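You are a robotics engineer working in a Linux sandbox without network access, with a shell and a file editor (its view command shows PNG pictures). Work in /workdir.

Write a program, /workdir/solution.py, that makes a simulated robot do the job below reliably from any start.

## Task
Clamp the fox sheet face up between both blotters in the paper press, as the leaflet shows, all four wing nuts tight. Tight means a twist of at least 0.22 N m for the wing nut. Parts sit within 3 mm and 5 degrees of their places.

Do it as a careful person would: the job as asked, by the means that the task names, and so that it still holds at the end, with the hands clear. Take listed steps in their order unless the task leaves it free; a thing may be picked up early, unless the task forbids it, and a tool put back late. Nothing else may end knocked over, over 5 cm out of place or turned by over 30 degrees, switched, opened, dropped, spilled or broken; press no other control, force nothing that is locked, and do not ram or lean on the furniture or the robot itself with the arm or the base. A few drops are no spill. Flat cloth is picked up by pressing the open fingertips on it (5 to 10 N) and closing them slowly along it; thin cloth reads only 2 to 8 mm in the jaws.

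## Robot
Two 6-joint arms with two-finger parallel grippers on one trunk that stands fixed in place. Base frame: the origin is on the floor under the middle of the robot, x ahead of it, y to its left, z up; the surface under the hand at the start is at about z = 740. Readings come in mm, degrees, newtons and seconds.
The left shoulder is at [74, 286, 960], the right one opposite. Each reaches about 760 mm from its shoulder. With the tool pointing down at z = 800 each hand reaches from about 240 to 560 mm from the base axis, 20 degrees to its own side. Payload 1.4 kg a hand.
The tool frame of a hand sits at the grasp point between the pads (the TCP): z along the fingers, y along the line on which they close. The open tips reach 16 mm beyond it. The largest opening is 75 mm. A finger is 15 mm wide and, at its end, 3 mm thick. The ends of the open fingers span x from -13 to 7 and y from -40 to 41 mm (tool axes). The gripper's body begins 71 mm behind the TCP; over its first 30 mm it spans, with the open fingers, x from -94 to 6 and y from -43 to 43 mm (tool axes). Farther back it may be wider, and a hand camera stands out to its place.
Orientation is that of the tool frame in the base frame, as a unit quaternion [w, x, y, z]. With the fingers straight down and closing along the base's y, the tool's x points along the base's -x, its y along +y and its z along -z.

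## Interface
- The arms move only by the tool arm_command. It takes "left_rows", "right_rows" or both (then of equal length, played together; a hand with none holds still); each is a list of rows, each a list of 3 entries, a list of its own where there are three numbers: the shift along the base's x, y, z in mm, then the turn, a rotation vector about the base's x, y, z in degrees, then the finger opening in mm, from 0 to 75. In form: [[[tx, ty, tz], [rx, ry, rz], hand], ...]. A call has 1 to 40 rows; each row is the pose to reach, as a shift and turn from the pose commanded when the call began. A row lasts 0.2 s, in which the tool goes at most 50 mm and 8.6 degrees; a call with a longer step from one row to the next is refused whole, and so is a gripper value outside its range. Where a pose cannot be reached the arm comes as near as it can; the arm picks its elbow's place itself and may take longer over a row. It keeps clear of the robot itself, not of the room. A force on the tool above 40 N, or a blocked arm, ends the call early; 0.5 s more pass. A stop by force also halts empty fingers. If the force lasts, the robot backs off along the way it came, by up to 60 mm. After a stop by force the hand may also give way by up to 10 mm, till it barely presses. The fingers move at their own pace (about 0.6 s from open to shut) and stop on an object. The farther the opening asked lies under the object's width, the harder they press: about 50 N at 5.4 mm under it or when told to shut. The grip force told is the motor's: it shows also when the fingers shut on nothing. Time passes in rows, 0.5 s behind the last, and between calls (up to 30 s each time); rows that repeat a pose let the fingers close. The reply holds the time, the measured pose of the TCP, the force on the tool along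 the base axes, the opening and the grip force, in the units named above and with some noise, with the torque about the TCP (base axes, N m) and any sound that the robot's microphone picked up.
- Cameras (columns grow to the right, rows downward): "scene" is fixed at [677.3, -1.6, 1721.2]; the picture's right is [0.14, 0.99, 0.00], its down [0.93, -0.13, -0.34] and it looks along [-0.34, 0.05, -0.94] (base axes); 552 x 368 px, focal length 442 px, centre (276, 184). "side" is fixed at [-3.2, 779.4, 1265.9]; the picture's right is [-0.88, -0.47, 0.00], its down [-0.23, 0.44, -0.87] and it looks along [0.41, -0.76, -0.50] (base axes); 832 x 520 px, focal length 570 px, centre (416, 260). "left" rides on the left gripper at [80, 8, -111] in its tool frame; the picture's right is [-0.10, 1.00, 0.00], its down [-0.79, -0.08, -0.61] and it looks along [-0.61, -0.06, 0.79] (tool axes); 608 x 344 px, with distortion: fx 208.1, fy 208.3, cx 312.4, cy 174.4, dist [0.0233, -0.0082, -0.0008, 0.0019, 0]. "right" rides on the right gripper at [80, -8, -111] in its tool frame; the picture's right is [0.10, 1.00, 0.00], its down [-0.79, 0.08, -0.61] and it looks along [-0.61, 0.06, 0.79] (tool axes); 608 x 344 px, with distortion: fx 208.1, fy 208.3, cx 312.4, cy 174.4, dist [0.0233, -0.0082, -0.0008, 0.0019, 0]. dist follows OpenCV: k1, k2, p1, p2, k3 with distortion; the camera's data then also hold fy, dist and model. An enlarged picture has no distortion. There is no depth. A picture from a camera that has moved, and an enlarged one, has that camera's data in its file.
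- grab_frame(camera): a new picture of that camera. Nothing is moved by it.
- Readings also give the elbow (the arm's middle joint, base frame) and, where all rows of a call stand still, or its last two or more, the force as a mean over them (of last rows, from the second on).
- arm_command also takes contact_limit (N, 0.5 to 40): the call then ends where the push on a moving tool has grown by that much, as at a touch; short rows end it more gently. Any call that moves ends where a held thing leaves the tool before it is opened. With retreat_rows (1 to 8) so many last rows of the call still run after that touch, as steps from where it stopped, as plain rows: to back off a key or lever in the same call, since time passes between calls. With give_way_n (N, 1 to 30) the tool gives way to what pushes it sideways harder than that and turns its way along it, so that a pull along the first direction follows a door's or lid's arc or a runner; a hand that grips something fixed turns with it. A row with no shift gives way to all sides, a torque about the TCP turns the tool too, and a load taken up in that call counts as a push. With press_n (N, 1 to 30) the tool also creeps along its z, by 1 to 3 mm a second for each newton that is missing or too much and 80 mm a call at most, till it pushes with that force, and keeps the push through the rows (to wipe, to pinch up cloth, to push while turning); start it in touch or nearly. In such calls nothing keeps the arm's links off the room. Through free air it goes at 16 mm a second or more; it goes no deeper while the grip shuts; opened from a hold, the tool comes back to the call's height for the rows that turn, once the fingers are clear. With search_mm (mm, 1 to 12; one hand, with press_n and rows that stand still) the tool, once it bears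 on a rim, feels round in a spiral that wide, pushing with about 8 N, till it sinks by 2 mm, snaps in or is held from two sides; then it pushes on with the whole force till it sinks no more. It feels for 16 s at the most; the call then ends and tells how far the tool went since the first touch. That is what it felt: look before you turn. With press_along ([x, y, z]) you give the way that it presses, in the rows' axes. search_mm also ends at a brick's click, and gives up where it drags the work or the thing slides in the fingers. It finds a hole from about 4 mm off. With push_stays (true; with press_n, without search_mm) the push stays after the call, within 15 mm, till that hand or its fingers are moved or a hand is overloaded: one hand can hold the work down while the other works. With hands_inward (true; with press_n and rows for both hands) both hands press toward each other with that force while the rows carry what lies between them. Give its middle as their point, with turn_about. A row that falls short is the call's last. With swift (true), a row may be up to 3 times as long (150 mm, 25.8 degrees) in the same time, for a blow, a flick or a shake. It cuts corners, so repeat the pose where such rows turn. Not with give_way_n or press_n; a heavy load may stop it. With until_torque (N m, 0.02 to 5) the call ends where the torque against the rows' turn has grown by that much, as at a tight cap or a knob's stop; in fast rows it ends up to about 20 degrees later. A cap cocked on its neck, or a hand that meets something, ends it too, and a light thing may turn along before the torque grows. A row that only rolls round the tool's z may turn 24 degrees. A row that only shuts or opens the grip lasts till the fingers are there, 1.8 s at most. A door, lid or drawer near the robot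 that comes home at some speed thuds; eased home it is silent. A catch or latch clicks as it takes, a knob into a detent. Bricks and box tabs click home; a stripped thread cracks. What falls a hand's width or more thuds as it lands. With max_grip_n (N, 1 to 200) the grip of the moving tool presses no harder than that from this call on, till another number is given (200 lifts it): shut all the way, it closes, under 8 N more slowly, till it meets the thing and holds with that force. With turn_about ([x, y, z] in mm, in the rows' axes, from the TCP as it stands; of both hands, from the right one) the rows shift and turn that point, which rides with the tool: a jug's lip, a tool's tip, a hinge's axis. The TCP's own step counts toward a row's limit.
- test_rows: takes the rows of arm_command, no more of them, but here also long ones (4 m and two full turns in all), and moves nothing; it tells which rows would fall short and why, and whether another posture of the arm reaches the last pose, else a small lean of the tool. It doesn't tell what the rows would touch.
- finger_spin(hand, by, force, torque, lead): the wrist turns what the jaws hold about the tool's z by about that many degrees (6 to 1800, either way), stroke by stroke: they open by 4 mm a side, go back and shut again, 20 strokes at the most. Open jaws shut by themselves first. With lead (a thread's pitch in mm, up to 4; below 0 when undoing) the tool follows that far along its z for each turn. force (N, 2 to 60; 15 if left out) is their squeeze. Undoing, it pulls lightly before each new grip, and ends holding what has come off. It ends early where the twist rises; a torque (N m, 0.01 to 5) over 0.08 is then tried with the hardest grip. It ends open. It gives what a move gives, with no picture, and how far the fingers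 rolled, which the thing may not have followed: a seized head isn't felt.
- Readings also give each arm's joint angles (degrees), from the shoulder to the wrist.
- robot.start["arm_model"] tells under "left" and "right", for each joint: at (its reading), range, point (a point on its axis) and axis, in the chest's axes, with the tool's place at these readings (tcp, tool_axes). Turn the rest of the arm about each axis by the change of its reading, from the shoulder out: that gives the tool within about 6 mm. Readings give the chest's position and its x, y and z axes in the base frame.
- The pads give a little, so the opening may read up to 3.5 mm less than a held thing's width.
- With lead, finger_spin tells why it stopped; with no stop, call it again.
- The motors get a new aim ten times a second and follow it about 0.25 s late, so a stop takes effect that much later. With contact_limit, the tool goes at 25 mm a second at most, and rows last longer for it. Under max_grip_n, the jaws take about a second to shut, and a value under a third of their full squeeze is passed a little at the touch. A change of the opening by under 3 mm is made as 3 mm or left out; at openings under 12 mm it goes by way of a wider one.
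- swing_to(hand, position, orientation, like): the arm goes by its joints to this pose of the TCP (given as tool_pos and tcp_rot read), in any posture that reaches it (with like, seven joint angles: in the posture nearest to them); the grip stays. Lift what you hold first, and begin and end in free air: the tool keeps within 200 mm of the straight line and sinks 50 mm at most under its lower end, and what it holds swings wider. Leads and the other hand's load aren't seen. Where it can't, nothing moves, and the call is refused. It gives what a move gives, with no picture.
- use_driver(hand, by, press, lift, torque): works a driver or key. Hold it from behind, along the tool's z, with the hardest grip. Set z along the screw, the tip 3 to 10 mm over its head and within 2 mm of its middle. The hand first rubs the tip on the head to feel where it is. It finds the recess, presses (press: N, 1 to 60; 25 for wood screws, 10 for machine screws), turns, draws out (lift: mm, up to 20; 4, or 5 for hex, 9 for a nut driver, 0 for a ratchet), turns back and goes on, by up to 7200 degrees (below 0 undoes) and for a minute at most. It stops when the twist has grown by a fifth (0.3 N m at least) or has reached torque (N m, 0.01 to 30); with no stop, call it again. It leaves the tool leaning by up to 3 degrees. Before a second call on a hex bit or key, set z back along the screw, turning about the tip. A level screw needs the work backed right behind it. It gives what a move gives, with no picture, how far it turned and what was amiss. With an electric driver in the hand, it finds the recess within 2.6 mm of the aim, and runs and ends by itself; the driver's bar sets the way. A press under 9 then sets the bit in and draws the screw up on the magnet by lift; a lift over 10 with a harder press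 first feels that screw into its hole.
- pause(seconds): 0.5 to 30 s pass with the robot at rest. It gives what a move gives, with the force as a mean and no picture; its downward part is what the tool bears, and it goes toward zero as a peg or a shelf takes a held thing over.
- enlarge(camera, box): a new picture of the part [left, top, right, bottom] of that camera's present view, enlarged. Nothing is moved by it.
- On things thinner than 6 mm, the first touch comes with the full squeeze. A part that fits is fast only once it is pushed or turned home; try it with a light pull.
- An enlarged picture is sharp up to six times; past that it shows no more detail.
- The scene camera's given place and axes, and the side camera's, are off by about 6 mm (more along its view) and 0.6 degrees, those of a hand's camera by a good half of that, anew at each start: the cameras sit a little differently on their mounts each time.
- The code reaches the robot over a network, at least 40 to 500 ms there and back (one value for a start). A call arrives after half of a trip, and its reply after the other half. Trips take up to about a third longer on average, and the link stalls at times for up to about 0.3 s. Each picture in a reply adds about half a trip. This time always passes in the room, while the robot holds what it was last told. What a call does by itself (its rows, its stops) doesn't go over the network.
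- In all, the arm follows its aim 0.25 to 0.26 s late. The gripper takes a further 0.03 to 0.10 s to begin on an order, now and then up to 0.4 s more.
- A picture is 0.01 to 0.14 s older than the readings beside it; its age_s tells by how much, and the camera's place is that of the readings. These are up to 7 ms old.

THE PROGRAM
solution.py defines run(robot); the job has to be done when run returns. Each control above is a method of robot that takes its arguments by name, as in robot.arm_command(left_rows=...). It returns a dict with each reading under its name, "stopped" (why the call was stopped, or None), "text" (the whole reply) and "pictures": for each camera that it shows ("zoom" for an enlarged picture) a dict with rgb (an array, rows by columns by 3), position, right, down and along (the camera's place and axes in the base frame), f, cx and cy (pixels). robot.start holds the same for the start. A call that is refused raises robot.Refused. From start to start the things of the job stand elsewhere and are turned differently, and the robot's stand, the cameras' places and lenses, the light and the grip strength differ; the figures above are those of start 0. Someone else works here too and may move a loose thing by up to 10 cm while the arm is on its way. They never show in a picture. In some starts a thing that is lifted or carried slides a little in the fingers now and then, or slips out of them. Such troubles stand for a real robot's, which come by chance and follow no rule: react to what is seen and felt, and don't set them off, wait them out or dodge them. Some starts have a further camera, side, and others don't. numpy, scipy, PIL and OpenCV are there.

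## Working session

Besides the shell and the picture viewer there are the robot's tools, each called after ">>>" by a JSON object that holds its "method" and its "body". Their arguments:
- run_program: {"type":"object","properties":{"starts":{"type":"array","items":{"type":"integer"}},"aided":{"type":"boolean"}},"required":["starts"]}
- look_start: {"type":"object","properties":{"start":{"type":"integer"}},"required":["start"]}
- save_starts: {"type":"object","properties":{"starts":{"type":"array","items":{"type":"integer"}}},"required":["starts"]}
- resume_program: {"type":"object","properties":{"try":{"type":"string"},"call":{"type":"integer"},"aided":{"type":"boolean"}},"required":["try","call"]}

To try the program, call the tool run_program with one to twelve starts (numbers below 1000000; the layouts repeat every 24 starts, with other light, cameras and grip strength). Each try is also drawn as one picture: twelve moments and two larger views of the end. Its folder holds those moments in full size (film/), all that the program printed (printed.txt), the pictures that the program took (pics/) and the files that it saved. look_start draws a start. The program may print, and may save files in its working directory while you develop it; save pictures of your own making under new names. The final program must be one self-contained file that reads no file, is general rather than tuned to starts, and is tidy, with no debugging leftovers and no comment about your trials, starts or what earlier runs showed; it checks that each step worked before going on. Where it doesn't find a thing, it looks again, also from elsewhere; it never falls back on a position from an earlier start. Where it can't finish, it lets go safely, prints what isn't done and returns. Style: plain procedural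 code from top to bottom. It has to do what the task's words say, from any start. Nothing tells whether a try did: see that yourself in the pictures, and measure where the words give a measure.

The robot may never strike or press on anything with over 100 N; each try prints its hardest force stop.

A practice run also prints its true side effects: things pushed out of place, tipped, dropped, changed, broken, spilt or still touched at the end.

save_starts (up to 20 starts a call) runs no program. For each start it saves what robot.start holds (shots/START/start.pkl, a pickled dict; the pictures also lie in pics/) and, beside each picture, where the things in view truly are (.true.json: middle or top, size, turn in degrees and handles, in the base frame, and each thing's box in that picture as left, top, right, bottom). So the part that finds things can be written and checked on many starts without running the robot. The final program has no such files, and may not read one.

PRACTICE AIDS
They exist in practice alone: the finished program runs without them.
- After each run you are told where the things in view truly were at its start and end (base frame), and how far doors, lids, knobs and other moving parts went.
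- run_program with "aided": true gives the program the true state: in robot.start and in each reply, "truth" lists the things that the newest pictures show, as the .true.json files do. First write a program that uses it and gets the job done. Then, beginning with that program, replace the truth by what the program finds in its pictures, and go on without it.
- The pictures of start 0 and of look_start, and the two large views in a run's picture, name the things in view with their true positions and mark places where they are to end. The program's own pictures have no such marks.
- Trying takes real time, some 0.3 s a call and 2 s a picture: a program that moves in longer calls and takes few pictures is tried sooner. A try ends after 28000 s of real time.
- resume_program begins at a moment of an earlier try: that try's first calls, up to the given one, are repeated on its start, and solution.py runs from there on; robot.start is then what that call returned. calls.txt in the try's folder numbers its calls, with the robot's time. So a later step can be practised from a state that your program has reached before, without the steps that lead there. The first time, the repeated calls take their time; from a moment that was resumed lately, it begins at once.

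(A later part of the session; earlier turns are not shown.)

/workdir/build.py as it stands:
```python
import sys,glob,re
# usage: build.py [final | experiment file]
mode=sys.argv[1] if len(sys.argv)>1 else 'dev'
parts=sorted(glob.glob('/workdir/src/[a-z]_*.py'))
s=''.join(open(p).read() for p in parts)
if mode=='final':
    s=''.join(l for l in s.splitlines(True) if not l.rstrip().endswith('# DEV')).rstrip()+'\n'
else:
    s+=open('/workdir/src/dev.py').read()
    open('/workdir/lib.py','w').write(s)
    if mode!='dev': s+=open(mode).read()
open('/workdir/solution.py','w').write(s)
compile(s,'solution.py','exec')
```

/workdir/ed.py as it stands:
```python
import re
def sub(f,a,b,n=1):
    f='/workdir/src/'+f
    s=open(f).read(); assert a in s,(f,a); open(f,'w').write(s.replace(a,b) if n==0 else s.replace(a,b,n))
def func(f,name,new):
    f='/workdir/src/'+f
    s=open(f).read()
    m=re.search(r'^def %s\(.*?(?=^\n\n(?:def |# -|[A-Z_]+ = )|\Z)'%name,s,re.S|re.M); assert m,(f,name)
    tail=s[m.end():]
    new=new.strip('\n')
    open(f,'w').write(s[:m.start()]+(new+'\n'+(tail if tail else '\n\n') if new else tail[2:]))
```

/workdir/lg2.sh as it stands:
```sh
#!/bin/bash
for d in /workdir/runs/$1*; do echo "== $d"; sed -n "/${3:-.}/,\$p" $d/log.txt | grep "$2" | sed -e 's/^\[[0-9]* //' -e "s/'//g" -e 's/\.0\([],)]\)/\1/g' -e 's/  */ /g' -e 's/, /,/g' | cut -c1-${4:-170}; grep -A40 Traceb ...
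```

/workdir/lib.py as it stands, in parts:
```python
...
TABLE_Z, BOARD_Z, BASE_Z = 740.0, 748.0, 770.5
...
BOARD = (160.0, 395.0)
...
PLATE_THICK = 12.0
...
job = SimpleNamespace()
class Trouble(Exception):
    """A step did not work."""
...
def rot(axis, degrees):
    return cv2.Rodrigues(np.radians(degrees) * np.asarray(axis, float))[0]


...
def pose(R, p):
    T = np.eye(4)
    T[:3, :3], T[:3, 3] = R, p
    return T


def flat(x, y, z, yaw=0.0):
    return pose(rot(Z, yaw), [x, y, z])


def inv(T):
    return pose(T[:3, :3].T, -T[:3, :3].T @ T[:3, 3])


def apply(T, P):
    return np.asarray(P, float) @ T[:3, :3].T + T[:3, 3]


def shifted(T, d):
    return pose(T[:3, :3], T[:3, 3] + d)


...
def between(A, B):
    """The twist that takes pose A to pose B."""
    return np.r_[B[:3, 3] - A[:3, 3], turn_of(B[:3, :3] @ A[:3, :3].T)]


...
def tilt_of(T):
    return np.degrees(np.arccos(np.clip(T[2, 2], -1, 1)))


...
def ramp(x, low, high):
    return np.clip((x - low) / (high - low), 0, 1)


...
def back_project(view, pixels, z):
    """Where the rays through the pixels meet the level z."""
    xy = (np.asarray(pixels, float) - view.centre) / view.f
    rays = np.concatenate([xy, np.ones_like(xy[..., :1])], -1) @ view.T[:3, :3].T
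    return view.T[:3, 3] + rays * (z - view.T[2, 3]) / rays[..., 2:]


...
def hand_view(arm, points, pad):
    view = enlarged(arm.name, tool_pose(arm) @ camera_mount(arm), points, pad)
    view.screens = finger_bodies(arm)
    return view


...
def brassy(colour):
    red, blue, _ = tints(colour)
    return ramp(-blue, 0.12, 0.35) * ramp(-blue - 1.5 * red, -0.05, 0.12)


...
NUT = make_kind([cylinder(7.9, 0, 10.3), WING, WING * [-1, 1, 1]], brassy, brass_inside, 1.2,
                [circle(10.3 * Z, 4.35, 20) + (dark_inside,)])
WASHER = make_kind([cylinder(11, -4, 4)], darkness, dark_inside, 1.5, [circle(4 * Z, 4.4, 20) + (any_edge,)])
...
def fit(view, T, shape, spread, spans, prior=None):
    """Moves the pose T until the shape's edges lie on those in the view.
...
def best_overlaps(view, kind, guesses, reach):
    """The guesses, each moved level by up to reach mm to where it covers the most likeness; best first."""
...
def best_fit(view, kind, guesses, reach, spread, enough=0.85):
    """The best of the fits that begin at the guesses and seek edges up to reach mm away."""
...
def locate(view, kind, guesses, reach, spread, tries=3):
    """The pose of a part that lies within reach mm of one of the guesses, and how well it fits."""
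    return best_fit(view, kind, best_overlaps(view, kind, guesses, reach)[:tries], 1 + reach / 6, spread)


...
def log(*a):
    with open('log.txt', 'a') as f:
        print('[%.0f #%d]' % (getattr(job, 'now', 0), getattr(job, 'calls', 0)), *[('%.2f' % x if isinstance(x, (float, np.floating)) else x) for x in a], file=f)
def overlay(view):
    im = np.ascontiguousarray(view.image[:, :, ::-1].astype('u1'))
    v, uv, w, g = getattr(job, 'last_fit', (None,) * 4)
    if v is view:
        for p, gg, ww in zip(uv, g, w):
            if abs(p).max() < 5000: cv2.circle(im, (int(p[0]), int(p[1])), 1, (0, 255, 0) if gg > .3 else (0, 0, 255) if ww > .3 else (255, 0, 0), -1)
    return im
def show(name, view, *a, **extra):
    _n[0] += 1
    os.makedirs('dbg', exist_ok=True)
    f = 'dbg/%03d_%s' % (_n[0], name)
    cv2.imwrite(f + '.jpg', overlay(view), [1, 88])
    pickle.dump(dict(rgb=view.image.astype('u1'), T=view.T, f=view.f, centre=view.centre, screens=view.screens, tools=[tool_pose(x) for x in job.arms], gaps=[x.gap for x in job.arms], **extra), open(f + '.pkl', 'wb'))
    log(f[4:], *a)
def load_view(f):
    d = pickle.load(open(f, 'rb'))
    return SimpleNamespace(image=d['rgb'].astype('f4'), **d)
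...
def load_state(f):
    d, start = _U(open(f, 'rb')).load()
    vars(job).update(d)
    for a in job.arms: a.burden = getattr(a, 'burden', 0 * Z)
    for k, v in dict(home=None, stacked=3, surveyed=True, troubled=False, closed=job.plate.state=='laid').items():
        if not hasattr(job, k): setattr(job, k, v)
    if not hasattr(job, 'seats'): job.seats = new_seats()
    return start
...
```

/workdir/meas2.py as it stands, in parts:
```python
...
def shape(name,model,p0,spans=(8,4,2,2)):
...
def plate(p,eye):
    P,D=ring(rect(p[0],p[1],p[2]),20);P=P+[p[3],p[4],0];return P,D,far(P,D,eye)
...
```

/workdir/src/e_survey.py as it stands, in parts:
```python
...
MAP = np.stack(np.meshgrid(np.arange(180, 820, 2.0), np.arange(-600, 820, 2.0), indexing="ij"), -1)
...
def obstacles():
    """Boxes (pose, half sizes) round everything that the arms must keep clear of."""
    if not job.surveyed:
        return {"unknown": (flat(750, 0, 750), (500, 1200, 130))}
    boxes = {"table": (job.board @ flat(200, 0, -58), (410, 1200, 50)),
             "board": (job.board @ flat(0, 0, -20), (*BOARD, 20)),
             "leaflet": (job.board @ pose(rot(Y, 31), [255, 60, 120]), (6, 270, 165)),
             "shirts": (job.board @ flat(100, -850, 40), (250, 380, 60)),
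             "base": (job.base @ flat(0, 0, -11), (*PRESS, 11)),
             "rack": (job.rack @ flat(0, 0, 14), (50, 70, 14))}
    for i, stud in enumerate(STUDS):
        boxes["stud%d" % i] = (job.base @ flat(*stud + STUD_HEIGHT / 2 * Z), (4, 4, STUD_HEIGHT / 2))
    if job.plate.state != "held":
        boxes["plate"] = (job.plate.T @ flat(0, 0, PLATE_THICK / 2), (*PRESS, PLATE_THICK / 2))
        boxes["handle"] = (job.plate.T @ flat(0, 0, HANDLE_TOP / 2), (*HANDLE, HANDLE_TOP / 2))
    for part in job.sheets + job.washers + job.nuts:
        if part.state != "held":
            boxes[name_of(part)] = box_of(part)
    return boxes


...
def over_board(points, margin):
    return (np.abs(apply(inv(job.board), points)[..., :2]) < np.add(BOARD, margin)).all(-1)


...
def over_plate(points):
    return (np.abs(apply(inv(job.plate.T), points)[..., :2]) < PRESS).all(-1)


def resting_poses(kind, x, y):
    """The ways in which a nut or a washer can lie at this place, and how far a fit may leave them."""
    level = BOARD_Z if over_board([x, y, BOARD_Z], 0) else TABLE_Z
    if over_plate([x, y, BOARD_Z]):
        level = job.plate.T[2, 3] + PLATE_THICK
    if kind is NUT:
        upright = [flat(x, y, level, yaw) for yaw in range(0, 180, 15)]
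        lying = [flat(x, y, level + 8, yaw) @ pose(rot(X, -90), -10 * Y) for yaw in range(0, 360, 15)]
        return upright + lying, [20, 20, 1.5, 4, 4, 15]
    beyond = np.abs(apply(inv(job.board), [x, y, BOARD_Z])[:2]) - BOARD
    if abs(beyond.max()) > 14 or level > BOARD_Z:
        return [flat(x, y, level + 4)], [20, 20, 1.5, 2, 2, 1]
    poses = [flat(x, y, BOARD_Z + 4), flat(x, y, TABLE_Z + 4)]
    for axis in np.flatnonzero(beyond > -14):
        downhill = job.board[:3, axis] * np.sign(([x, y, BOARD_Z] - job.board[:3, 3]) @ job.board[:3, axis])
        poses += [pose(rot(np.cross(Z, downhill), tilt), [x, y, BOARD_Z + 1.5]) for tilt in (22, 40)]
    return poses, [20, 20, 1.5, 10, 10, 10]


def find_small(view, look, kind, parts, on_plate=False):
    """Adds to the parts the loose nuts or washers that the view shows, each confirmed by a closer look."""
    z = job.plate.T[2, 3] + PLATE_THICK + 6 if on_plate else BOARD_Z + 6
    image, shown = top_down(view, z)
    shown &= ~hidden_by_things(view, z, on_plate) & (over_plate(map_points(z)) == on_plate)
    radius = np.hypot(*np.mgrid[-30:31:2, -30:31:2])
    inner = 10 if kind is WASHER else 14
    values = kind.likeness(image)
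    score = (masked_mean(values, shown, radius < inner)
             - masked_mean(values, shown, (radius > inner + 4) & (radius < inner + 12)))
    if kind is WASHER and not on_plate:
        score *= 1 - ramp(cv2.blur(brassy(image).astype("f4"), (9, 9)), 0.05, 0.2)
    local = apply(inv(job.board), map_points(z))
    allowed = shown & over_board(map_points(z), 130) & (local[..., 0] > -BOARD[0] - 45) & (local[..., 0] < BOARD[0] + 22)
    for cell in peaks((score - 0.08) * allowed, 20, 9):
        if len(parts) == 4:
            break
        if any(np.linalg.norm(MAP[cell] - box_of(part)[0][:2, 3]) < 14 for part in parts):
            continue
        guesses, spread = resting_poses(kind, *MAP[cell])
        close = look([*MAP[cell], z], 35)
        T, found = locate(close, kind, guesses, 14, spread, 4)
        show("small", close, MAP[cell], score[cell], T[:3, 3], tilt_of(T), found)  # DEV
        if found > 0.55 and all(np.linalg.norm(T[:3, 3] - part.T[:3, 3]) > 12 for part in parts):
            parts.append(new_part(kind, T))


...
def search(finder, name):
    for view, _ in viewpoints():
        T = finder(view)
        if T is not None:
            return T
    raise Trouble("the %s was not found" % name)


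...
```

```bash
cd /workdir; ./lg2.sh 041 'slid\b\|slide with\|TRUE.*otter' . 230 | grep -v 'plate' | cut -c1-230 | head -120
```

```text
== /workdir/runs/041_start0
#72] TRUE [503,34] -87.00 [(otter,[-1,19,-5],0,0)]
#73] slide with left [ 0. 0. -1.] [-0.5 -0.87 0. ] [-0.9 19.15 -0.09]
#102] slid [19.1,18.9,18.6,16.3,13.6,12.8,10.5,7.8,3.3,1.9,1.7,1.4,-0.6] [ 1.4 -0.5 -0.36]
#106] TRUE [503,34] -87.00 [(otter,[1,0,-5],0,0)]
#107] slide with left [ 0. 0. -1.] [-0.77 -0.64 0. ] [1.3 1.4 0.18]
#112] slid [0.3] [ 1.3 -0.75 -0.42]
#116] TRUE [503,34] -87.00 [(otter,[1,0,-5],0,0)]
#117] slide with left [ 0. 0. -1.] [-0.77 -0.64 0. ] [1.2 1.45 0.09]
#122] slid [-0.2] [ 1.2 -1.3 -0.06]
#126] TRUE [503,34] -87.00 [(otter,[1,0,-5],0,0)]
#145] TRUE [503,34] -87.00 [(otter,[1,0,-5],0,0),(sheet,[0,0,-4],1,0)]
#165] TRUE [503,34] -87.00 [(otter,[1,0,-5],0,0),(otter,[0,10,-2],1,0),(sheet,[0,0,-4],1,0)]
#166] slide with left [ 0. 0. -1.] [-0.5 -0.87 0. ] [0.15 9.85 1.05]
#179] slid [10.3,7.4,4.2,0.6,-0.1] [ 2.85 -0.15 1.56]
#183] TRUE [503,34] -87.00 [(otter,[1,0,-5],0,0),(otter,[3,0,-2],2,0),(sheet,[0,0,-4],1,0)]
#184] slide with left [ 0. 0. -1.] [-0.77 -0.64 0. ] [ 2.85 -0.3 1.47]
#205] slid [3,3,3,3,3,2.6,1.6,1.3,-1.2] [-1.25 -0.15 1.62]
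#209] TRUE [503,34] -87.00 [(otter,[1,0,-5],0,0),(otter,[-1,0,-2],2,0),(sheet,[0,0,-4],1,0)]
#211] TRUE [503,34] -87.00 [(otter,[1,0,-5],0,0),(otter,[-1,0,-2],2,0),(sheet,[0,0,-4],1,0)]
== /workdir/runs/041_start11
#69] TRUE [458,0] -90.00 [(otter,[-1,-1,-5],1,0)]
#70] slide with left [ 0. 0. -1.] [0.5 0.87 0. ] [-1. -1.15 0.42]
#77] slid [0.7,0.3] [ 0. -0.4 1.47]
#81] TRUE [458,0] -90.00 [(otter,[0,0,-5],1,0)]
#101] TRUE [458,0] -90.00 [(otter,[0,0,-5],1,0),(otter,[25,-311,39],16,90),(sheet,[0,2,-4],0,0)]
#102] slide with left [ 0. 0. -1.] [0.5 0.87 0. ] [0. 1.7 0. ]
#114] slid [1.7,1.7,1.7,1.5,0.1] [0.85 0.1 0. ]
#118] TRUE [458,0] -90.00 [(otter,[0,-1,-5],1,0),(otter,[25,-311,39],15,90),(sheet,[1,0,-4],0,0)]
#137] TRUE [458,0] -90.00 [(otter,[0,-1,-5],1,0),(otter,[1,-1,-2],1,0),(sheet,[1,0,-4],0,0)]
#138] slide with left [ 0. 0. -1.] [0.5 0.87 0. ] [ 1.3 -1.15 0.69]
#154] slid [1.6,1.6,1.6,1.6,1.6,1.6,-0] [0.3 0.4 1.29]
#158] TRUE [458,0] -90.00 [(otter,[0,-1,-5],1,0),(otter,[0,0,-2],1,0),(sheet,[1,0,-4],0,0)]
#160] TRUE [458,0] -90.00 [(otter,[0,-1,-5],1,0),(otter,[0,0,-2],1,0),(sheet,[1,0,-4],0,0)]
== /workdir/runs/041_start12
#77] TRUE [458,200] -90.00 [(otter,[-2,0,-5],-2,0)]
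#78] slide with left [ 0. 0. -1.] [-1. 0. 0.] [-2.45 -0.3 -1.62]
#101] slid [2.3,2.3,2.3,2.3,2.3,2.3,2.2,2.2,2.2,-0.4] [ 0.4 0.25 -1.71]
#105] TRUE [458,200] -90.00 [(otter,[1,1,-5],-2,0)]
#127] TRUE [458,200] -90.00 [(otter,[1,1,-5],-2,0),(otter,[25,-312,39],17,90),(sheet,[-1,3,-4],0,0)]
#128] slide with left [ 0. 0. -1.] [-0.94 -0.34 0. ] [-1.3 2.3 -0.42]
#143] slid [2.8,2.8,2.8,2.8,0.9,0.1] [-0.15 0.05 -0.42]
#147] TRUE [458,200] -90.00 [(otter,[1,1,-5],-2,0),(otter,[25,-312,39],17,90),(sheet,[0,0,-4],0,0)]
#171] TRUE [458,200] -90.00 [(otter,[1,1,-5],-2,0),(otter,[-2,2,-2],-1,0),(sheet,[0,0,-4],0,0)]
#172] slide with left [ 0. 0. -1.] [-1. 0. 0.] [-1.85 1.85 -0.6 ]
#189] slid [2.7,2.6,2.6,2.5,2.5,0.8,-0.1] [-0.55 -0.7 -0.84]
#193] TRUE [458,200] -90.00 [(otter,[1,0,-5],-2,0),(otter,[-1,0,-2],-1,0),(sheet,[0,0,-4],0,0)]
#195] TRUE [458,200] -90.00 [(otter,[1,0,-5],-2,0),(otter,[-1,0,-2],-1,0),(sheet,[0,0,-4],0,0)]
== /workdir/runs/041_start14
#73] TRUE [508,0] -90.00 [(otter,[-2,-1,-5],-2,0)]
#74] slide with left [ 0. 0. -1.] [0.5 0.87 0. ] [-2.55 -1.45 -1.44]
#87] slid [2.8,2.7,1.2,1.2,-0.4] [ 0.45 0. -1.65]
#91] TRUE [508,0] -90.00 [(otter,[0,0,-5],-2,0)]
#111] TRUE [508,0] -90.00 [(otter,[0,0,-5],-2,0),(sheet,[-1,0,-4],-1,0)]
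#112] slide with right [ 0. 0. -1.] [ 0.77 -0.64 0. ] [-1.55 0.3 -1.38]
#122] slid [1.4,1.2,0.3] [-0.1 1.05 -1.38]
#126] TRUE [508,0] -90.00 [(otter,[0,0,-5],-2,0),(sheet,[0,1,-4],-1,0)]
#145] TRUE [508,0] -90.00 [(otter,[1,1,-5],-1,0),(otter,[-1,2,-2],-2,0),(sheet,[0,2,-4],-1,0)]
#146] slide with right [ 0. 0. -1.] [-0.5 0.87 0. ] [-1.55 2.15 -2.16]
#160] slid [2.6,2.3,1.1,0.8,0] [ 1.55 1.15 -1.92]
#164] TRUE [508,0] -90.00 [(otter,[1,1,-5],-1,0),(otter,[2,1,-2],-2,0),(sheet,[0,2,-4],-1,0)]
#165] slide with left [ 0. 0. -1.] [0.5 0.87 0. ] [ 2. 1. -1.83]
#186] slid [2.3,2.3,2.3,2.3,2.3,1.4,1.4,0.7,0.2] [ 0.8 -1.2 -1.5]
#190] TRUE [508,0] -90.00 [(otter,[1,1,-5],-1,0),(otter,[0,-1,-2],-2,0),(sheet,[0,2,-4],-1,0)]
#192] TRUE [508,0] -90.00 [(otter,[1,1,-5],-1,0),(otter,[0,-1,-2],-2,0),(sheet,[0,2,-4],-1,0)]
== /workdir/runs/041_start18
#75] TRUE [508,150] -90.00 [(otter,[-2,0,-5],-2,0)]
#76] slide with left [ 0. 0. -1.] [-0.77 -0.64 0. ] [-2.15 0.15 -1.89]
#95] slid [2.3,2.3,2.3,2.3,2.3,2.1,2.1,-0.3] [ 0.3 -0.3 -1.89]
#99] TRUE [508,150] -90.00 [(otter,[0,0,-5],-2,0)]
#119] TRUE [508,150] -90.00 [(otter,[-1,-1,-5],-1,0),(sheet,[-1,-1,-4],0,0)]
#140] TRUE [508,150] -90.00 [(otter,[-1,-1,-5],-1,0),(otter,[1,13,-2],0,0),(sheet,[-1,-1,-4],0,0)]
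#141] slide with left [ 0. 0. -1.] [-0.77 -0.64 0. ] [ 1.15 12.55 0.36]
#152] slid [12.4,7.3,4.7,-2.1] [-4. -1.75 -5.13]
#156] TRUE [508,150] -90.00 [(otter,[-1,-2,-5],-1,0),(otter,[-5,-3,-2],-6,0),(sheet,[-1,-1,-4],0,0)]
#157] slide with left [ 0. 0. -1.] [-0.94 -0.34 0. ] [-4.45 -2.6 -5.91]
#170] slid [5.1,4.4,3.2,1.3,0.4] [-1.05 1.1 -6.36]
#174] TRUE [508,150] -90.00 [(otter,[-1,-1,-5],-1,0),(otter,[-2,1,-2],-6,0),(sheet,[-1,-1,-4],0,0)]
#176] TRUE [508,150] -90.00 [(otter,[-1,-1,-5],-1,0),(otter,[-2,1,-2],-6,0),(sheet,[-1,-1,-4],0,0)]
== /workdir/runs/041_start21
#86] TRUE [558,50] -90.00 [(otter,[0,2,-5],0,0)]
#87] slide with left [ 0.37 -0.18 -0.91] [-0.86 0.3 -0.4 ] [-1.2 2.45 0. ]
#96] slid [1.3,1.2,0] [2.25 1.15 0.18]
#100] TRUE [558,50] -90.00 [(otter,[3,1,-5],0,0)]
#101] slide with left [ 0.25 -0.12 -0.96] [-0.91 0.33 -0.27] [2.4 1.3 0. ]
#126] slid [2.7,2.6,2.6,2.6,2.6,2.6,2.6,2.5,1,1,-0.2] [ 1.3 -2.75 0.03]
#130] TRUE [558,50] -90.00 [(otter,[0,-3,-5],0,0)]
#131] slide with left [ 0.25 -0.12 -0.96] [-0.91 0.32 -0.27] [ 1.05 -2.75 0.12]
#154] slid [3,3,3,3,3,3,3,1.8,1.8,-0.3] [1.25 0.85 0.12]
#158] TRUE [558,50] -90.00 [(otter,[0,1,-5],0,0)]
#178] TRUE [558,50] -90.00 [(otter,[0,1,-5],0,0),(sheet,[0,3,-4],0,0)]
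#179] slide with left [ 0.25 -0.12 -0.96] [-0.5 -0.87 -0.02] [-0.15 3.3 0.42]
#190] slid [1.9,1.8,0.6,0.4] [3.15 0.55 0.42]
#194] TRUE [558,50] -90.00 [(otter,[0,1,-5],0,0),(sheet,[4,0,-4],0,0)]
#195] slide with left [ 0.25 -0.12 -0.96] [-0.91 0.33 -0.27] [3.85 0.25 0.42]
#212] slid [3.9,3.9,3.9,3.9,3.9,2.4,0.2] [ 0.25 -0.35 0.42]
#216] TRUE [558,50] -90.00 [(otter,[0,1,-5],0,0),(sheet,[1,-1,-4],0,0)]
#235] TRUE [558,50] -90.00 [(otter,[0,1,-5],0,0),(otter,[0,5,-2],-1,0),(sheet,[1,-1,-4],0,0)]
#236] slide with left [ 0.37 -0.18 -0.91] [-0.86 0.3 -0.4 ] [-0.85 4.85 -0.69]
#250] slid [5,2.5,1.4,1.3,-1.6] [ 6.85 -0.4 -0.9 ]
#254] TRUE [558,50] -90.00 [(otter,[1,1,-5],0,0),(otter,[7,0,-2],-1,0),(sheet,[1,-1,-4],0,0)]
#255] slide with left [ 0.25 -0.12 -0.96] [-0.91 0.33 -0.27] [ 7. -0.4 -0.81]
#270] slid [7,7,7,4.6,0.7,0] [ 0. -0. -0.99]
#274] TRUE [558,50] -90.00 [(otter,[0,1,-5],0,0),(otter,[0,0,-2],-1,0),(sheet,[1,-1,-4],0,0)]
#276] TRUE [558,50] -90.00 [(otter,[0,1,-5],0,0),(otter,[0,0,-2],-1,0),(sheet,[1,-1,-4],0,0)]
== /workdir/runs/041_start23
#99] TRUE [532,166] 75.00 [(otter,[-4,3,-5],-1,0)]
#100] slide with left [ 0.13 -0.04 -0.99] [-0.93 0.34 -0.14] [ 3.7 -1.7 -0.51]
#119] slid [3.9,3.8,3.8,3.8,3.5,1.6,1.6,-1.9] [-1.85 0.55 -1.05]
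#123] TRUE [532,166] 75.00 [(otter,[2,-1,-5],-1,0)]
#124] slide with left [ 0.13 -0.04 -0.99] [-0.93 0.34 -0.14] [-2.15 1.25 -0.45]
#149] slid [2.3,2.1,2.3,2.3,2.1,2,2.1,1.9,0.7,0.7,-1.2] [ 0. -2.35 -0.54]
#153] TRUE [532,166] 75.00 [(otter,[0,3,-5],-1,0)]
#154] slide with left [ 0.13 -0.04 -0.99] [-0.93 0.34 -0.14] [ 0. -2.5 -0.63]
#171] slid [2.3,2.3,2.3,2.3,2.2,2.2,0.5] [ 0. -0.5 -0.96]
#175] TRUE [532,166] 75.00 [(otter,[0,0,-5],-1,0)]
#198] TRUE [532,166] 75.00 [(otter,[0,0,-5],-1,0),(otter,[51,-328,39],19,90),(sheet,[0,0,-4],-1,0)]
#217] TRUE [532,166] 75.00 [(otter,[0,0,-5],-1,0),(otter,[1,15,-2],-2,0),(sheet,[0,0,-4],-1,0)]
#218] slide with left [ 0. 0. -1.] [0.5 0.87 0. ] [ 3.3 -13.85 -1.56]
#233] slid [14.1,12.5,7.6,3,1.3,-0.2] [-2.8 -0.5 -1.29]
```

```bash
cd /workdir; ./lg2.sh 041_start12 '_look\|TROUBLE\|WASHER\|MOVE\|down' . 150 | tail -32; ./lg2.sh 041_start23 '_look\|TROUBLE\|NUT\|MOVE' . 150 | tail -16;  ./lg2.sh 041_start3 '_look\|TROUBLE\|NUT\|MOVE' . 150 | tail -22; cat mm.py; ls runs/041_start12/state*
```

```text
#404] TROUBLE put_washers Trouble(the fingers did not get down beside the part)
#425] MOVE left [278.69 561.52 744.3 ] 0.46 40 -19 -19 [391.95 364.48 765.95]
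#427] 160_look [ 1.65 1.58 0.73 -9.8 3.97 2.85] 0.31
#427] TROUBLE put_washers Trouble(a part is not where it was seen)
#447] MOVE left [278.68 561.52 744.31] 0.27 40 -19 -19 [391.96 364.46 765.92]
#449] 172_look [ 2.74 0.9 0.55 -8.68 0.49 2.31] 0.28
#449] TROUBLE put_washers Trouble(a part is not where it was seen)
#469] WASHER left [280.28 559.65 749.67] 40 11 3 -18.51
#471] 184_look [0.72 2.56 4.88 1.26 0.15 1.05] 0.97
#473] 185_look [-0. 0.12 0.6 0.13 0.14 1.19] 0.92
#474] down [ 0.27 -0.89 0.02 -0.2 0.14 -0.64] [-0.2 0. 4.2]
#498] 193_look [ 2.14 -1.82 2.86 -0.63 -0.88 0.24] 0.99
#500] 194_look [-1.14 -0.29 -0.55 -0.21 -0.05 0.04] 0.98
#501] down [ 2.02 -1.63 0.31 -0.51 -0.29 -0.11] [0. 0.7 4.3]
#559] snapshot down1
#561] 205_look [ 2.24 -1.25 2.05 -0.51 -0.89 -0. ] 0.98
#563] 206_look [-1.08 -1.11 0.38 -0.01 -0.27 0.16] 0.96
#564] down [ 1.69 -0.29 0.01 -0.18 -0.03 -0.1 ] [0.1 1.2 5.5]
#634] snapshot down2
#636] 217_look [ 1.56 -2.97 1.65 -0.32 -0.79 -0.06] 0.99
#638] 218_look [-0.72 -0. 0.68 -0.15 -0.08 0.09] 0.93
#639] down [ 0.79 0.69 0.22 0.04 0.22 -0.02] [0.3 0.4 6.4]
#707] snapshot down3
#707] MOVE left [ 331.7 -172.51 755.52] 91.42 180 35 -28 [390.49 368.82 771.45]
#709] 229_look [-2.01 -3.07 3.39 1.02 1.18 -1.41] 0.81
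#714] 230_look [-0.34 -0.29 1.09 -0.18 -0.72 1.02] 0.74
#716] down [ 1.03 -0.76 -0.99 -0.16 0.05 -0.16] [0.4 0.3 4.8]
#725] 231_look [ 3.78 7.15 0.54 1.21 -3.04 -2.99] 0.77
#727] 232_look [-0.4 -0.03 0.29 -1.09 2.4 0.4 ] 0.91
#729] 233_look [ 0.12 0.22 0.48 0.71 -0.1 0.18] 0.81
#730] down [-1.06 -0.75 0.36 -0.2 0.19 -0.19] [ 0. -0.1 5.1]
#800] snapshot down4
#896] TROUBLE put_nuts Trouble(a part is not where it was seen)
#912] MOVE right [ 416.67 -220.97 755.96] 93.53 0 -19 44 [401.93 -14.19 770.09]
#914] 255_look [-2.35 -6.32 -0.81 -2.82 4.18 -0.61] 0.41
#914] TROUBLE put_nuts Trouble(a part is not where it was seen)
#930] MOVE right [ 416.67 -220.99 755.96] 93.36 0 -19 44 [401.95 -14.17 770.07]
#932] 262_look [-1.81 -4.88 -0.21 0.31 3.53 0.44] 0.40
#932] TROUBLE put_nuts Trouble(a part is not where it was seen)
#948] MOVE right [ 416.73 -221.07 755.96] 93.96 0 -19 44 [401.88 -14.23 770.13]
#950] 269_look [-1.92 -5.96 -0.59 -0.04 3.52 0.4 ] 0.40
#950] TROUBLE put_nuts Trouble(a part is not where it was seen)
#966] MOVE right [ 416.68 -221. 755.94] 93.09 0 -19 44 [401.98 -14.14 770.04]
#968] 276_look [-2.69 -6.44 -0.64 -2.47 4.39 -0.45] 0.42
#968] TROUBLE put_nuts Trouble(a part is not where it was seen)
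#984] MOVE right [ 416.64 -220.97 755.95] 93.18 0 -19 44 [401.97 -14.15 770.05]
#986] 283_look [-2.83 -5.23 -0.61 -2.96 3.52 -0.51] 0.40
#986] TROUBLE put_nuts Trouble(a part is not where it was seen)
#635] NUT left [405.96 -6.07 748.35] 0 1
#638] 175_look [ 2.86 -0.99 1.99 0.52 -0.21 -0.12] 0.97
#642] 176_look [-1.45 0.42 1.04 0.04 0.14 -0.32] 0.99
#667] TROUBLE put_nuts Trouble(a nut does not take the thread)
#731] MOVE right [ 390.01 -144.35 755.96] 91.82 0 -25 44 [399.56 -9.3 769.7 ]
#734] 197_look [-3.89 -1.22 -0.36 1.12 0.37 3.19] 0.35
#734] TROUBLE put_nuts Trouble(a part is not where it was seen)
#778] MOVE right [ 381.48 -152.06 754.92] 95.61 0 -25 44 [399.08 -9.71 770.13]
#780] 219_look [ 7.01 5.82 0.69 1.19 1.34 -0.01] 0.40
#780] TROUBLE put_nuts Trouble(a part is not where it was seen)
#797] MOVE right [ 389.94 -144.19 755.95] 91.27 0 -25 44 [399.63 -9.24 769.63]
#799] 226_look [-3.5 -1.55 -0.35 2.23 -0.4 3.68] 0.40
#799] TROUBLE put_nuts Trouble(a part is not where it was seen)
#844] MOVE right [ 382. -152.58 754.67] 94.39 0 -25 44 [399.23 -9.58 770. ]
#846] 249_look [ 4.81 7.42 -0.15 1.33 1.79 0.17] 0.42
#846] TROUBLE put_nuts Trouble(a part is not where it was seen)
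#863] MOVE right [ 389.32 -143.87 755.93] 90.07 0 -25 44 [399.77 -9.11 769.48]
#865] 256_look [-2.75 -1.7 -0.59 1.66 -0.14 1.15] 0.39
#865] TROUBLE put_nuts Trouble(a part is not where it was seen)
#886] MOVE right [ 389.92 -144.14 755.98] 91.18 0 -25 44 [399.64 -9.23 769.62]
#888] 266_look [-3.52 -1.38 -0.54 1.27 0.53 3.98] 0.36
#888] TROUBLE put_nuts Trouble(a part is not where it was seen)
import sys,cv2,numpy as np
# usage: mm.py ncols scale files...
nc=int(sys.argv[1]); sc=float(sys.argv[2])
ims=[]
for f in sys.argv[3:]:
    im=cv2.imread(f)
    if im is None: print('missing',f); continue
    if sc!=1: im=cv2.resize(im,None,fx=sc,fy=sc,interpolation=cv2.INTER_AREA if sc<1 else cv2.INTER_CUBIC)
    cv2.putText(im,f.split('/')[-1][:-4],(3,14),0,0.45,(0,255,255),1); ims.append(im)
H=max(i.shape[0] for i in ims);W=max(i.shape[1] for i in ims)
ims=[cv2.copyMakeBorder(i,0,H-i.shape[0],0,W-i.shape[1],0) for i in ims]
while len(ims)%nc: ims.append(ims[0]*0)
cv2.imwrite('/workdir/pics/m.png',np.vstack([np.hstack(ims[i:i+nc]) for i in range(0,len(ims),nc)]))
runs/041_start12/state_cal.pkl
runs/041_start12/state_down1.pkl
runs/041_start12/state_down2.pkl
runs/041_start12/state_down3.pkl
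runs/041_start12/state_down4.pkl
runs/041_start12/state_laid0.pkl
runs/041_start12/state_laid1.pkl
runs/041_start12/state_laid2.pkl
runs/041_start12/state_plate.pkl
runs/041_start12/state_sheets.pkl
runs/041_start12/state_tight.pkl
runs/041_start12/state_trouble311.pkl
runs/041_start12/state_trouble334.pkl
runs/041_start12/state_trouble356.pkl
runs/041_start12/state_trouble378.pkl
runs/041_start12/state_trouble404.pkl
runs/041_start12/state_trouble427.pkl
runs/041_start12/state_trouble449.pkl
runs/041_start12/state_washers.pkl
```

```bash
cd /workdir; cp -r src old/src_$(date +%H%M); cat > /tmp/e1.py <<'EOF'
from ed import *
sub('e_survey.py','''    if not job.surveyed:
        return {"unknown": (flat(750, 0, 750), (500, 1200, 130))}
    boxes = {"table"''','''    if not job.surveyed:
        return {"unknown": (flat(750, 0, 750), (500, 1200, 130))}
    boxes = {"trunk": (flat(0, 0, 425), (177, 300, 425)),
             "table"''')
func('e_survey.py','resting_poses','''
def floor_at(points, margin=0):
    """The height of what bears things at these points, with the board grown by the margin."""
    level = np.where(over_board(points, margin), BOARD_Z, TABLE_Z)
    return np.where(over_plate(points), job.plate.T[2, 3] + PLATE_THICK, level)


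def resting(kind, R, point, level):
    """The pose of a part that is turned as R and rests on the level with its middle over the point."""
    T = pose(R, point - R @ kind.middle)
    return shifted(T, (level - apply(T, np.vstack(kind.body))[:, 2].min()) * Z)


def resting_poses(kind, point):
    """Groups of the ways in which a nut or a washer can lie at this place, the likeliest first."""
    levels = sorted({float(floor_at(point, margin)) for margin in (-14, 14)}, reverse=True)
    if kind is NUT:
        return [[resting(kind, rot(Z, yaw) @ rot(X, -tilt), point, level)
                 for tilt in tilts for yaw in range(0, 360 if tilt % 180 else 180, 15)]
                for level in levels for tilts in ((0, 90), (121, 180))]
    poses = [resting(kind, np.eye(3), point, level) for level in levels]
    local = apply(inv(job.board), point)
    for axis in np.flatnonzero(np.abs(np.abs(local[:2]) - BOARD) < 14):
        across = np.cross(Z, job.board[:3, axis] * np.sign(local[axis]))
        poses += [pose(rot(across, tilt), [*point[:2], BOARD_Z + 1.5]) for tilt in (22, 40)]
    return [poses]


def locate_small(view, kind, point, reach, likely=()):
    """The pose of a nut or a washer near the point, and how well it fits both the view and what it rests on."""
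    def rated(guess, spread):
        T, found = best_fit(view, kind, [guess], 1 + reach / 6, spread)
        body = apply(T, np.vstack(kind.body))
        sunk, floating = (floor_at(body, -3) - body[:, 2]).max(), (body[:, 2] - floor_at(body, 3)).min()
        return T, found - 0.3 * ramp(max(sunk, floating), 3, 7)

    give = 4 if kind is NUT else 2 if floor_at(point, -14) == floor_at(point, 14) else 10
    best = (None, -1.0)
    for guesses in [likely] * bool(likely) + resting_poses(kind, point):
        for guess in best_overlaps(view, kind, guesses, reach)[:4]:
            if best[1] < 0.85:
                best = max(best, rated(guess, [20, 20, 1.5, give, give, 15]), key=lambda result: result[1])
        if best[1] > 0.75:
            break
    else:
        leaning, found = rated(best[0], [20, 20, 3, 20, 20, 15])
        best = (leaning, found) if found > best[1] + 0.12 else best
    fit(view, best[0], kind, [0.01] * 6, [2])  # DEV
    return best
''')
sub('e_survey.py','''        guesses, spread = resting_poses(kind, *MAP[cell])
        close = look([*MAP[cell], z], 35)
        T, found = locate(close, kind, guesses, 14, spread, 4)
''','''        point = np.r_[MAP[cell], z]
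        close = look(point, 35)
        T, found = locate_small(close, kind, point, 14)
''')
func('g_grip.py','look_at','''
def look_at(arm, part, reach):
    """Finds a washer or a nut anew with the hand's camera; tells whether it lies about as was thought."""
    view = hand_view(arm, apply(part.T, np.vstack(part.kind.body)), max(reach, 10) + 4)
    T, found = locate_small(view, part.kind, apply(part.T, part.kind.middle), reach, [part.T])
    show("look", view, between(part.T, T), found, guess=part.T)  # DEV
    if found < 0.5:
        raise Trouble("a part is not where it was seen")
    change, part.T = between(part.T, T), T
    return np.linalg.norm(change[:3]) < 16 and np.linalg.norm(change[3:]) < 20
''')
EOF
python3 /tmp/e1.py; python3 build.py
cat > t20.py <<'EOF'
# re-run locate_small on saved small/look views
from off import *
import sys,re,time
run=sys.argv[1]; st=sys.argv[2]; lo,hi=int(sys.argv[3]),int(sys.argv[4])
load_state(f'{run}/state_{st}.pkl')
lines={l.split('] ',1)[1].split()[0]:l.strip() for l in open(run+'/log.txt') if re.search(r'\] \d+_(small|look)',l)}
out=[]
for f in sorted(glob.glob(run+'/dbg/*_small.pkl')+glob.glob(run+'/dbg/*_look.pkl')):
    n=f.split('/')[-1][:-4]
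    if not lo<=int(n.split('_')[0])<=hi: continue
    v=load_view(f)
    c=back_project(v,np.array(v.image.shape[1::-1])/2,754)
    if 'small' in n:
        c[:2]=[float(x) for x in re.findall(r'-?\d+\.',lines[n].split(n)[1])[:2]]
    kind=NUT if sys.argv[5]=='n' else WASHER
    if (brassy(v.image).mean()>0.004)!=(kind is NUT) and 'small' in n: continue
    t0=time.time();T,found=locate_small(v,kind,c,14 if 'small' in n else 18)
    print(n,T[:3,3],'t%.0f'%tilt_of(T),'%.2f'%found,'%.1fs'%(time.time()-t0),'|',lines[n].split(n)[1][-48:])
    cv2.imwrite(f'pics/o_{n}.jpg',overlay(v))
EOF
rm -f pics/o_*; python3 t20.py runs/041_start12 trouble334 100 186 w
```

```text
106_small [280.28 559.67 749.66] t0 0.97 0.1s | 284. 556.] 0.86 [278.7  561.53 744.3 ] 0.43 0.97
111_look [279.58 561.69 754.43] t1 0.96 0.0s |  [ 2.82  2.08  1.04  4.6  -4.08  4.11] 0.38
118_small [280.95 558.86 751.99] t1 0.97 0.1s | 284. 556.] 0.85 [278.69 561.53 744.3 ] 0.62 0.97
123_look [279.09 561.98 754.34] t0 0.94 0.0s |  [ 1.59  1.47  1.38 -7.81 10.69 -4.9 ] 0.43
130_small [280.27 559.67 749.65] t1 0.97 0.1s | 284. 556.] 0.85 [278.7  561.52 744.3 ] 0.37 0.97
135_look [279.53 561.66 754.67] t1 0.96 0.0s | [  2.6    1.15   0.63 -10.14   2.64   2.58] 0.30
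142_small [280.28 559.67 749.65] t1 0.97 0.1s | 284. 556.] 0.85 [278.7  561.52 744.31] 0.51 0.97
147_look [278.9  561.76 754.68] t1 0.97 0.0s |  [ 2.24  2.48  0.87  8.75 -4.49  6.46] 0.52
148_look [279.69 561.59 754.69] t1 0.89 0.0s |  [ 0.23 -0.25  1.85  0.99  0.67  0.82] 0.55
155_small [280.27 559.67 749.66] t0 0.97 0.1s | 284. 556.] 0.86 [278.69 561.52 744.3 ] 0.46 0.97
160_look [278.64 562.06 754.79] t0 0.95 0.0s |  [ 1.65  1.58  0.73 -9.8   3.97  2.85] 0.31
167_small [280.27 559.66 749.66] t1 0.97 0.1s | 284. 556.] 0.85 [278.68 561.52 744.31] 0.27 0.97
172_look [279.53 561.49 754.23] t1 0.97 0.0s |  [ 2.74  0.9   0.55 -8.68  0.49  2.31] 0.28
179_small [280.27 559.66 749.67] t0 0.97 0.0s | 284. 556.] 0.85 [280.28 559.65 749.67] 0.27 0.97
184_look [280.89 562.13 754.73] t1 0.99 0.0s |  [0.72 2.56 4.88 1.26 0.15 1.05] 0.97
185_look [281.09 562.42 755.01] t1 0.94 0.1s |  [-0.    0.12  0.6   0.13  0.14  1.19] 0.92
```

```bash
cd /workdir; python3 t20.py runs/041_start23 trouble896 240 264 n;  python3 t20.py runs/041_start3 trouble734 185 230 n; ./lg2.sh 041_start11 '_look\|TROUBLE\|WASHER\|MOVE\|down' . 150 | tail -22; ls runs/041_start11/state*
```

```text
240_small [ 419.52 -221.67  759.95] t119 1.00 0.4s | -218.] 0.65 [ 416.66 -220.97  755.97] 93.57 0.70
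241_look [ 414.81 -225.94  759.97] t119 0.98 0.3s |  [-3.   -5.2  -0.97 -2.02  4.16 -0.28] 0.40
247_small [ 419.52 -221.65  759.95] t119 1.00 0.4s | -218.] 0.65 [ 416.67 -220.97  755.98] 93.35 0.72
248_look [ 415.65 -227.05  760.62] t119 0.96 0.3s |  [-1.87 -6.68 -0.83  0.4   4.37  0.95] 0.40
254_small [ 419.52 -221.7   759.95] t119 1.00 0.4s | -218.] 0.65 [ 416.67 -220.97  755.96] 93.53 0.70
255_look [ 415.45 -227.12  760.09] t119 0.97 0.3s |  [-2.35 -6.32 -0.81 -2.82  4.18 -0.61] 0.41
261_small [ 419.52 -221.67  759.96] t119 0.99 0.4s | -218.] 0.64 [ 416.67 -220.99  755.96] 93.36 0.73
262_look [ 415.96 -225.36  761.01] t119 0.97 0.3s |  [-1.81 -4.88 -0.21  0.31  3.53  0.44] 0.40
190_small [ 389.78 -146.76  759.89] t120 1.00 0.4s | -156.] 0.64 [ 390.01 -144.35  755.96] 91.82 0.56
197_look [ 386.01 -147.21  760.09] t119 0.90 0.4s |  [-3.89 -1.22 -0.36  1.12  0.37  3.19] 0.35
203_small [ 389.69 -146.65  759.89] t120 1.00 0.4s | -156.] 0.65 [ 389.91 -144.2   755.97] 91.08 0.55
204_small [ 389.67 -146.65  759.92] t120 1.00 0.4s | -154.] 0.16 [ 389.94 -144.19  755.96] 91.49 0.54
205_small [ 387.52 -150.31  768.31] t175 0.35 1.0s |  -154.] 0.11 [ 375.05 -156.67  739.99] 1.03 0.27
206_small [ 389.73 -146.66  759.89] t120 0.99 0.4s | -156.] 0.65 [ 389.44 -143.82  755.93] 90.00 0.55
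207_small [ 389.67 -146.64  759.93] t120 1.00 0.4s | -154.] 0.16 [ 390.73 -145.06  756.02] 90.69 0.54
208_small [ 387.35 -150.24  768.3 ] t175 0.35 1.0s |  -154.] 0.11 [ 379.36 -160.57  740.01] 2.21 0.27
209_small [ 389.5  -147.82  761.53] t119 0.99 0.3s | -156.] 0.79 [ 390.09 -150.62  755.5 ] 90.45 0.35
210_small [ 386.39 -150.22  760.11] t119 0.95 0.3s | -160.] 0.70 [ 386.93 -148.43  754.91] 89.11 0.52
211_small [534.01 174.07 760.08] t123 -0.10 0.4s | 510. 174.] 0.18 [523.66 182.59 748.04] 2.82 0.10
212_small [430.51 171.03 760.05] t121 -0.23 0.4s | 26. 174.] 0.16 [435.72 180.86 755.87] 90.59 0.08
213_small [ 382.31 -156.42  760.25] t121 0.25 0.4s | -158.] 0.15 [ 402.26 -158.07  755.64] 91.74 0.22
214_small [ 369.48 -154.65  756.3 ] t87 0.19 0.8s | -158.] 0.14 [ 370.31 -155.06  748.13] 88.31 0.21
215_small [487.26 172.56 760.09] t125 -0.12 0.4s | 90. 174.] 0.11 [481.34 183.43 755.89] 91.12 0.08
216_small [418.13 169.19 760.  ] t120 -0.16 0.4s | 404. 172.] 0.10 [397.91 173.97 748.09] 1.45 0.06
217_small [529.69 172.88 760.06] t122 -0.12 0.4s | 30. 174.] 0.09 [524.23 172.51 756.02] 89.97 0.09
218_small [ 381.27 -153.15  759.61] t121 0.92 0.3s | -162.] 0.65 [ 381.48 -152.06  754.92] 95.61 0.58
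219_look [ 387.93 -148.08  761.09] t119 0.93 0.3s |  [ 7.01  5.82  0.69  1.19  1.34 -0.01] 0.40
225_small [ 389.73 -146.67  759.85] t120 1.00 0.4s | -156.] 0.65 [ 389.94 -144.19  755.95] 91.27 0.56
226_look [ 386.43 -147.54  760.09] t119 0.96 0.3s |  [-3.5  -1.55 -0.35  2.23 -0.4   3.68] 0.40
#416] 169_look [ 2.18 -3.56 3.38 -2.1 0.36 -4.18] 0.68
#424] 170_look [ 0.61 -1.26 0.21 -1.34 -5.61 -3.38] 0.85
#426] down [-2.46 2.39 26.31 0.04 0.13 5.88] [-0.1 -0.3 -0.7]
#426] TROUBLE put_washers Trouble(the fingers did not get down beside the part)
#447] MOVE left [267.16 35.63 749.4 ] 35.39 180 23 -13 [386.51 304.54 768.54]
#449] 184_look [ 2.33 -1.77 2.64 0.39 -4.09 -0.51] 0.73
#457] 185_look [-3.11 -3.04 0.01 -0.49 2.83 -2.83] 0.21
#457] TROUBLE put_washers Trouble(a part is not where it was seen)
#478] MOVE left [267.12 35.63 749.4 ] 35.78 180 17 -19 [387.29 304.55 767.92]
#480] 199_look [ 2.31 -1.17 2.59 2.76 0.44 1.44] 0.75
#488] 200_look [-0.13 -1.33 0.9 -3.58 -1.27 -2.22] 0.74
#491] down [-3.12 2.68 27.47 -0.05 0.48 5.74] [ 0.1 -0.3 0.7]
#491] TROUBLE put_washers Trouble(the fingers did not get down beside the part)
#512] MOVE left [267.12 35.63 749.4 ] 35.71 180 17 -19 [387.3 304.55 767.94]
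#514] 214_look [ 1.9 -1.8 2.35 -0.91 -0.95 -1.67] 0.75
#522] 215_look [-0.19 -1.05 1.18 1.24 -0.21 -0.07] 0.67
#526] down [-3.22 2.5 27.09 -0.3 0.47 5.91] [ 0.3 -0.1 0. ]
#526] TROUBLE put_washers Trouble(the fingers did not get down beside the part)
#547] MOVE left [267.12 35.64 749.4 ] 35.71 180 23 -13 [386.5 304.53 768.48]
#549] 229_look [ 2.27 -1.73 2.44 2.66 -2.91 0.73] 0.77
#557] 230_look [-3.08 -2.97 0.4 1.72 0.66 -3.28] 0.19
#557] TROUBLE put_washers Trouble(a part is not where it was seen)
runs/041_start11/state_cal.pkl
runs/041_start11/state_laid0.pkl
runs/041_start11/state_laid1.pkl
runs/041_start11/state_laid2.pkl
runs/041_start11/state_plate.pkl
runs/041_start11/state_sheets.pkl
runs/041_start11/state_trouble209.pkl
runs/041_start11/state_trouble269.pkl
runs/041_start11/state_trouble328.pkl
runs/041_start11/state_trouble426.pkl
runs/041_start11/state_trouble457.pkl
runs/041_start11/state_trouble491.pkl
runs/041_start11/state_trouble526.pkl
runs/041_start11/state_trouble557.pkl
```

```bash
cd /workdir; cat > /tmp/e2.py <<'EOF'
from ed import *
sub('e_survey.py','''            if best[1] < 0.85:
                best = max(best, rated(guess, [20, 20, 1.5, give, give, 15]), key=lambda result: result[1])
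        if best[1] > 0.75:
            break
    else:
''','''            T, found = rated(guess, [20, 20, 1.5, give, give, 15])
            best = (T, found) if found > best[1] + 0.03 else best
            if best[1] > 0.85:
                break
        if best[1] > 0.85:
            break
    else:
''')
EOF
python3 /tmp/e2.py; python3 build.py; python3 t20.py runs/041_start11 trouble457 165 232 w; d=runs/041_start11/dbg; python3 mm.py 3 0.8 pics/o_170_look.jpg pics/o_184_look.jpg pics/o_185_look.jpg pics/o_200_look.jpg pics/o_215_look.jpg pics/o_230_look.jpg
```

```text
169_look [269.4   32.   752.92] t36 0.72 0.1s |  [ 2.18 -3.56  3.38 -2.1   0.36 -4.18] 0.68
170_look [270.23  30.91 752.89] t41 0.84 0.1s |  [ 0.61 -1.26  0.21 -1.34 -5.61 -3.38] 0.85
178_small [267.17  35.64 749.44] t35 1.00 0.1s | 68.  36.] 1.44 [267.16  35.63 749.4 ] 35.39 1.00
179_small [266.36  92.82 749.45] t34 0.97 0.1s | 68.  94.] 1.41 [266.36  92.82 749.43] 34.40 0.97
184_look [268.61  33.77 752.54] t33 0.77 0.1s |  [ 2.33 -1.77  2.64  0.39 -4.09 -0.51] 0.73
185_look [270.06  32.54 752.81] t41 0.78 0.1s |  [-3.11 -3.04  0.01 -0.49  2.83 -2.83] 0.21
193_small [267.12  35.64 749.45] t36 0.99 0.1s | 68.  36.] 1.43 [267.12  35.63 749.4 ] 35.78 1.00
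194_small [266.35  92.83 749.45] t34 0.97 0.1s | 68.  94.] 1.42 [266.35  92.82 749.43] 34.40 0.97
199_look [269.49  34.27 752.12] t37 0.78 0.1s |  [ 2.31 -1.17  2.59  2.76  0.44  1.44] 0.75
200_look [269.13  33.32 752.65] t31 0.72 0.1s |  [-0.13 -1.33  0.9  -3.58 -1.27 -2.22] 0.74
208_small [267.13  35.64 749.45] t35 1.00 0.1s | 68.  36.] 1.44 [267.12  35.63 749.4 ] 35.71 1.00
209_small [266.36  92.83 749.45] t34 0.97 0.1s | 68.  94.] 1.42 [266.36  92.82 749.43] 34.30 0.97
214_look [269.46  33.94 750.23] t25 0.74 0.1s |  [ 1.9  -1.8   2.35 -0.91 -0.95 -1.67] 0.75
215_look [268.87  32.67 752.42] t31 0.73 0.1s |  [-0.19 -1.05  1.18  1.24 -0.21 -0.07] 0.67
223_small [267.13  35.64 749.44] t36 0.99 0.1s | 68.  36.] 1.43 [267.12  35.64 749.4 ] 35.71 1.00
224_small [266.36  92.83 749.45] t34 0.97 0.1s | 68.  94.] 1.43 [266.36  92.83 749.43] 34.35 0.97
229_look [268.82  33.65 751.98] t33 0.78 0.1s |  [ 2.27 -1.73  2.44  2.66 -2.91  0.73] 0.77
230_look [269.66  32.94 752.88] t40 0.80 0.1s |  [-3.08 -2.97  0.4   1.72  0.66 -3.28] 0.19
```

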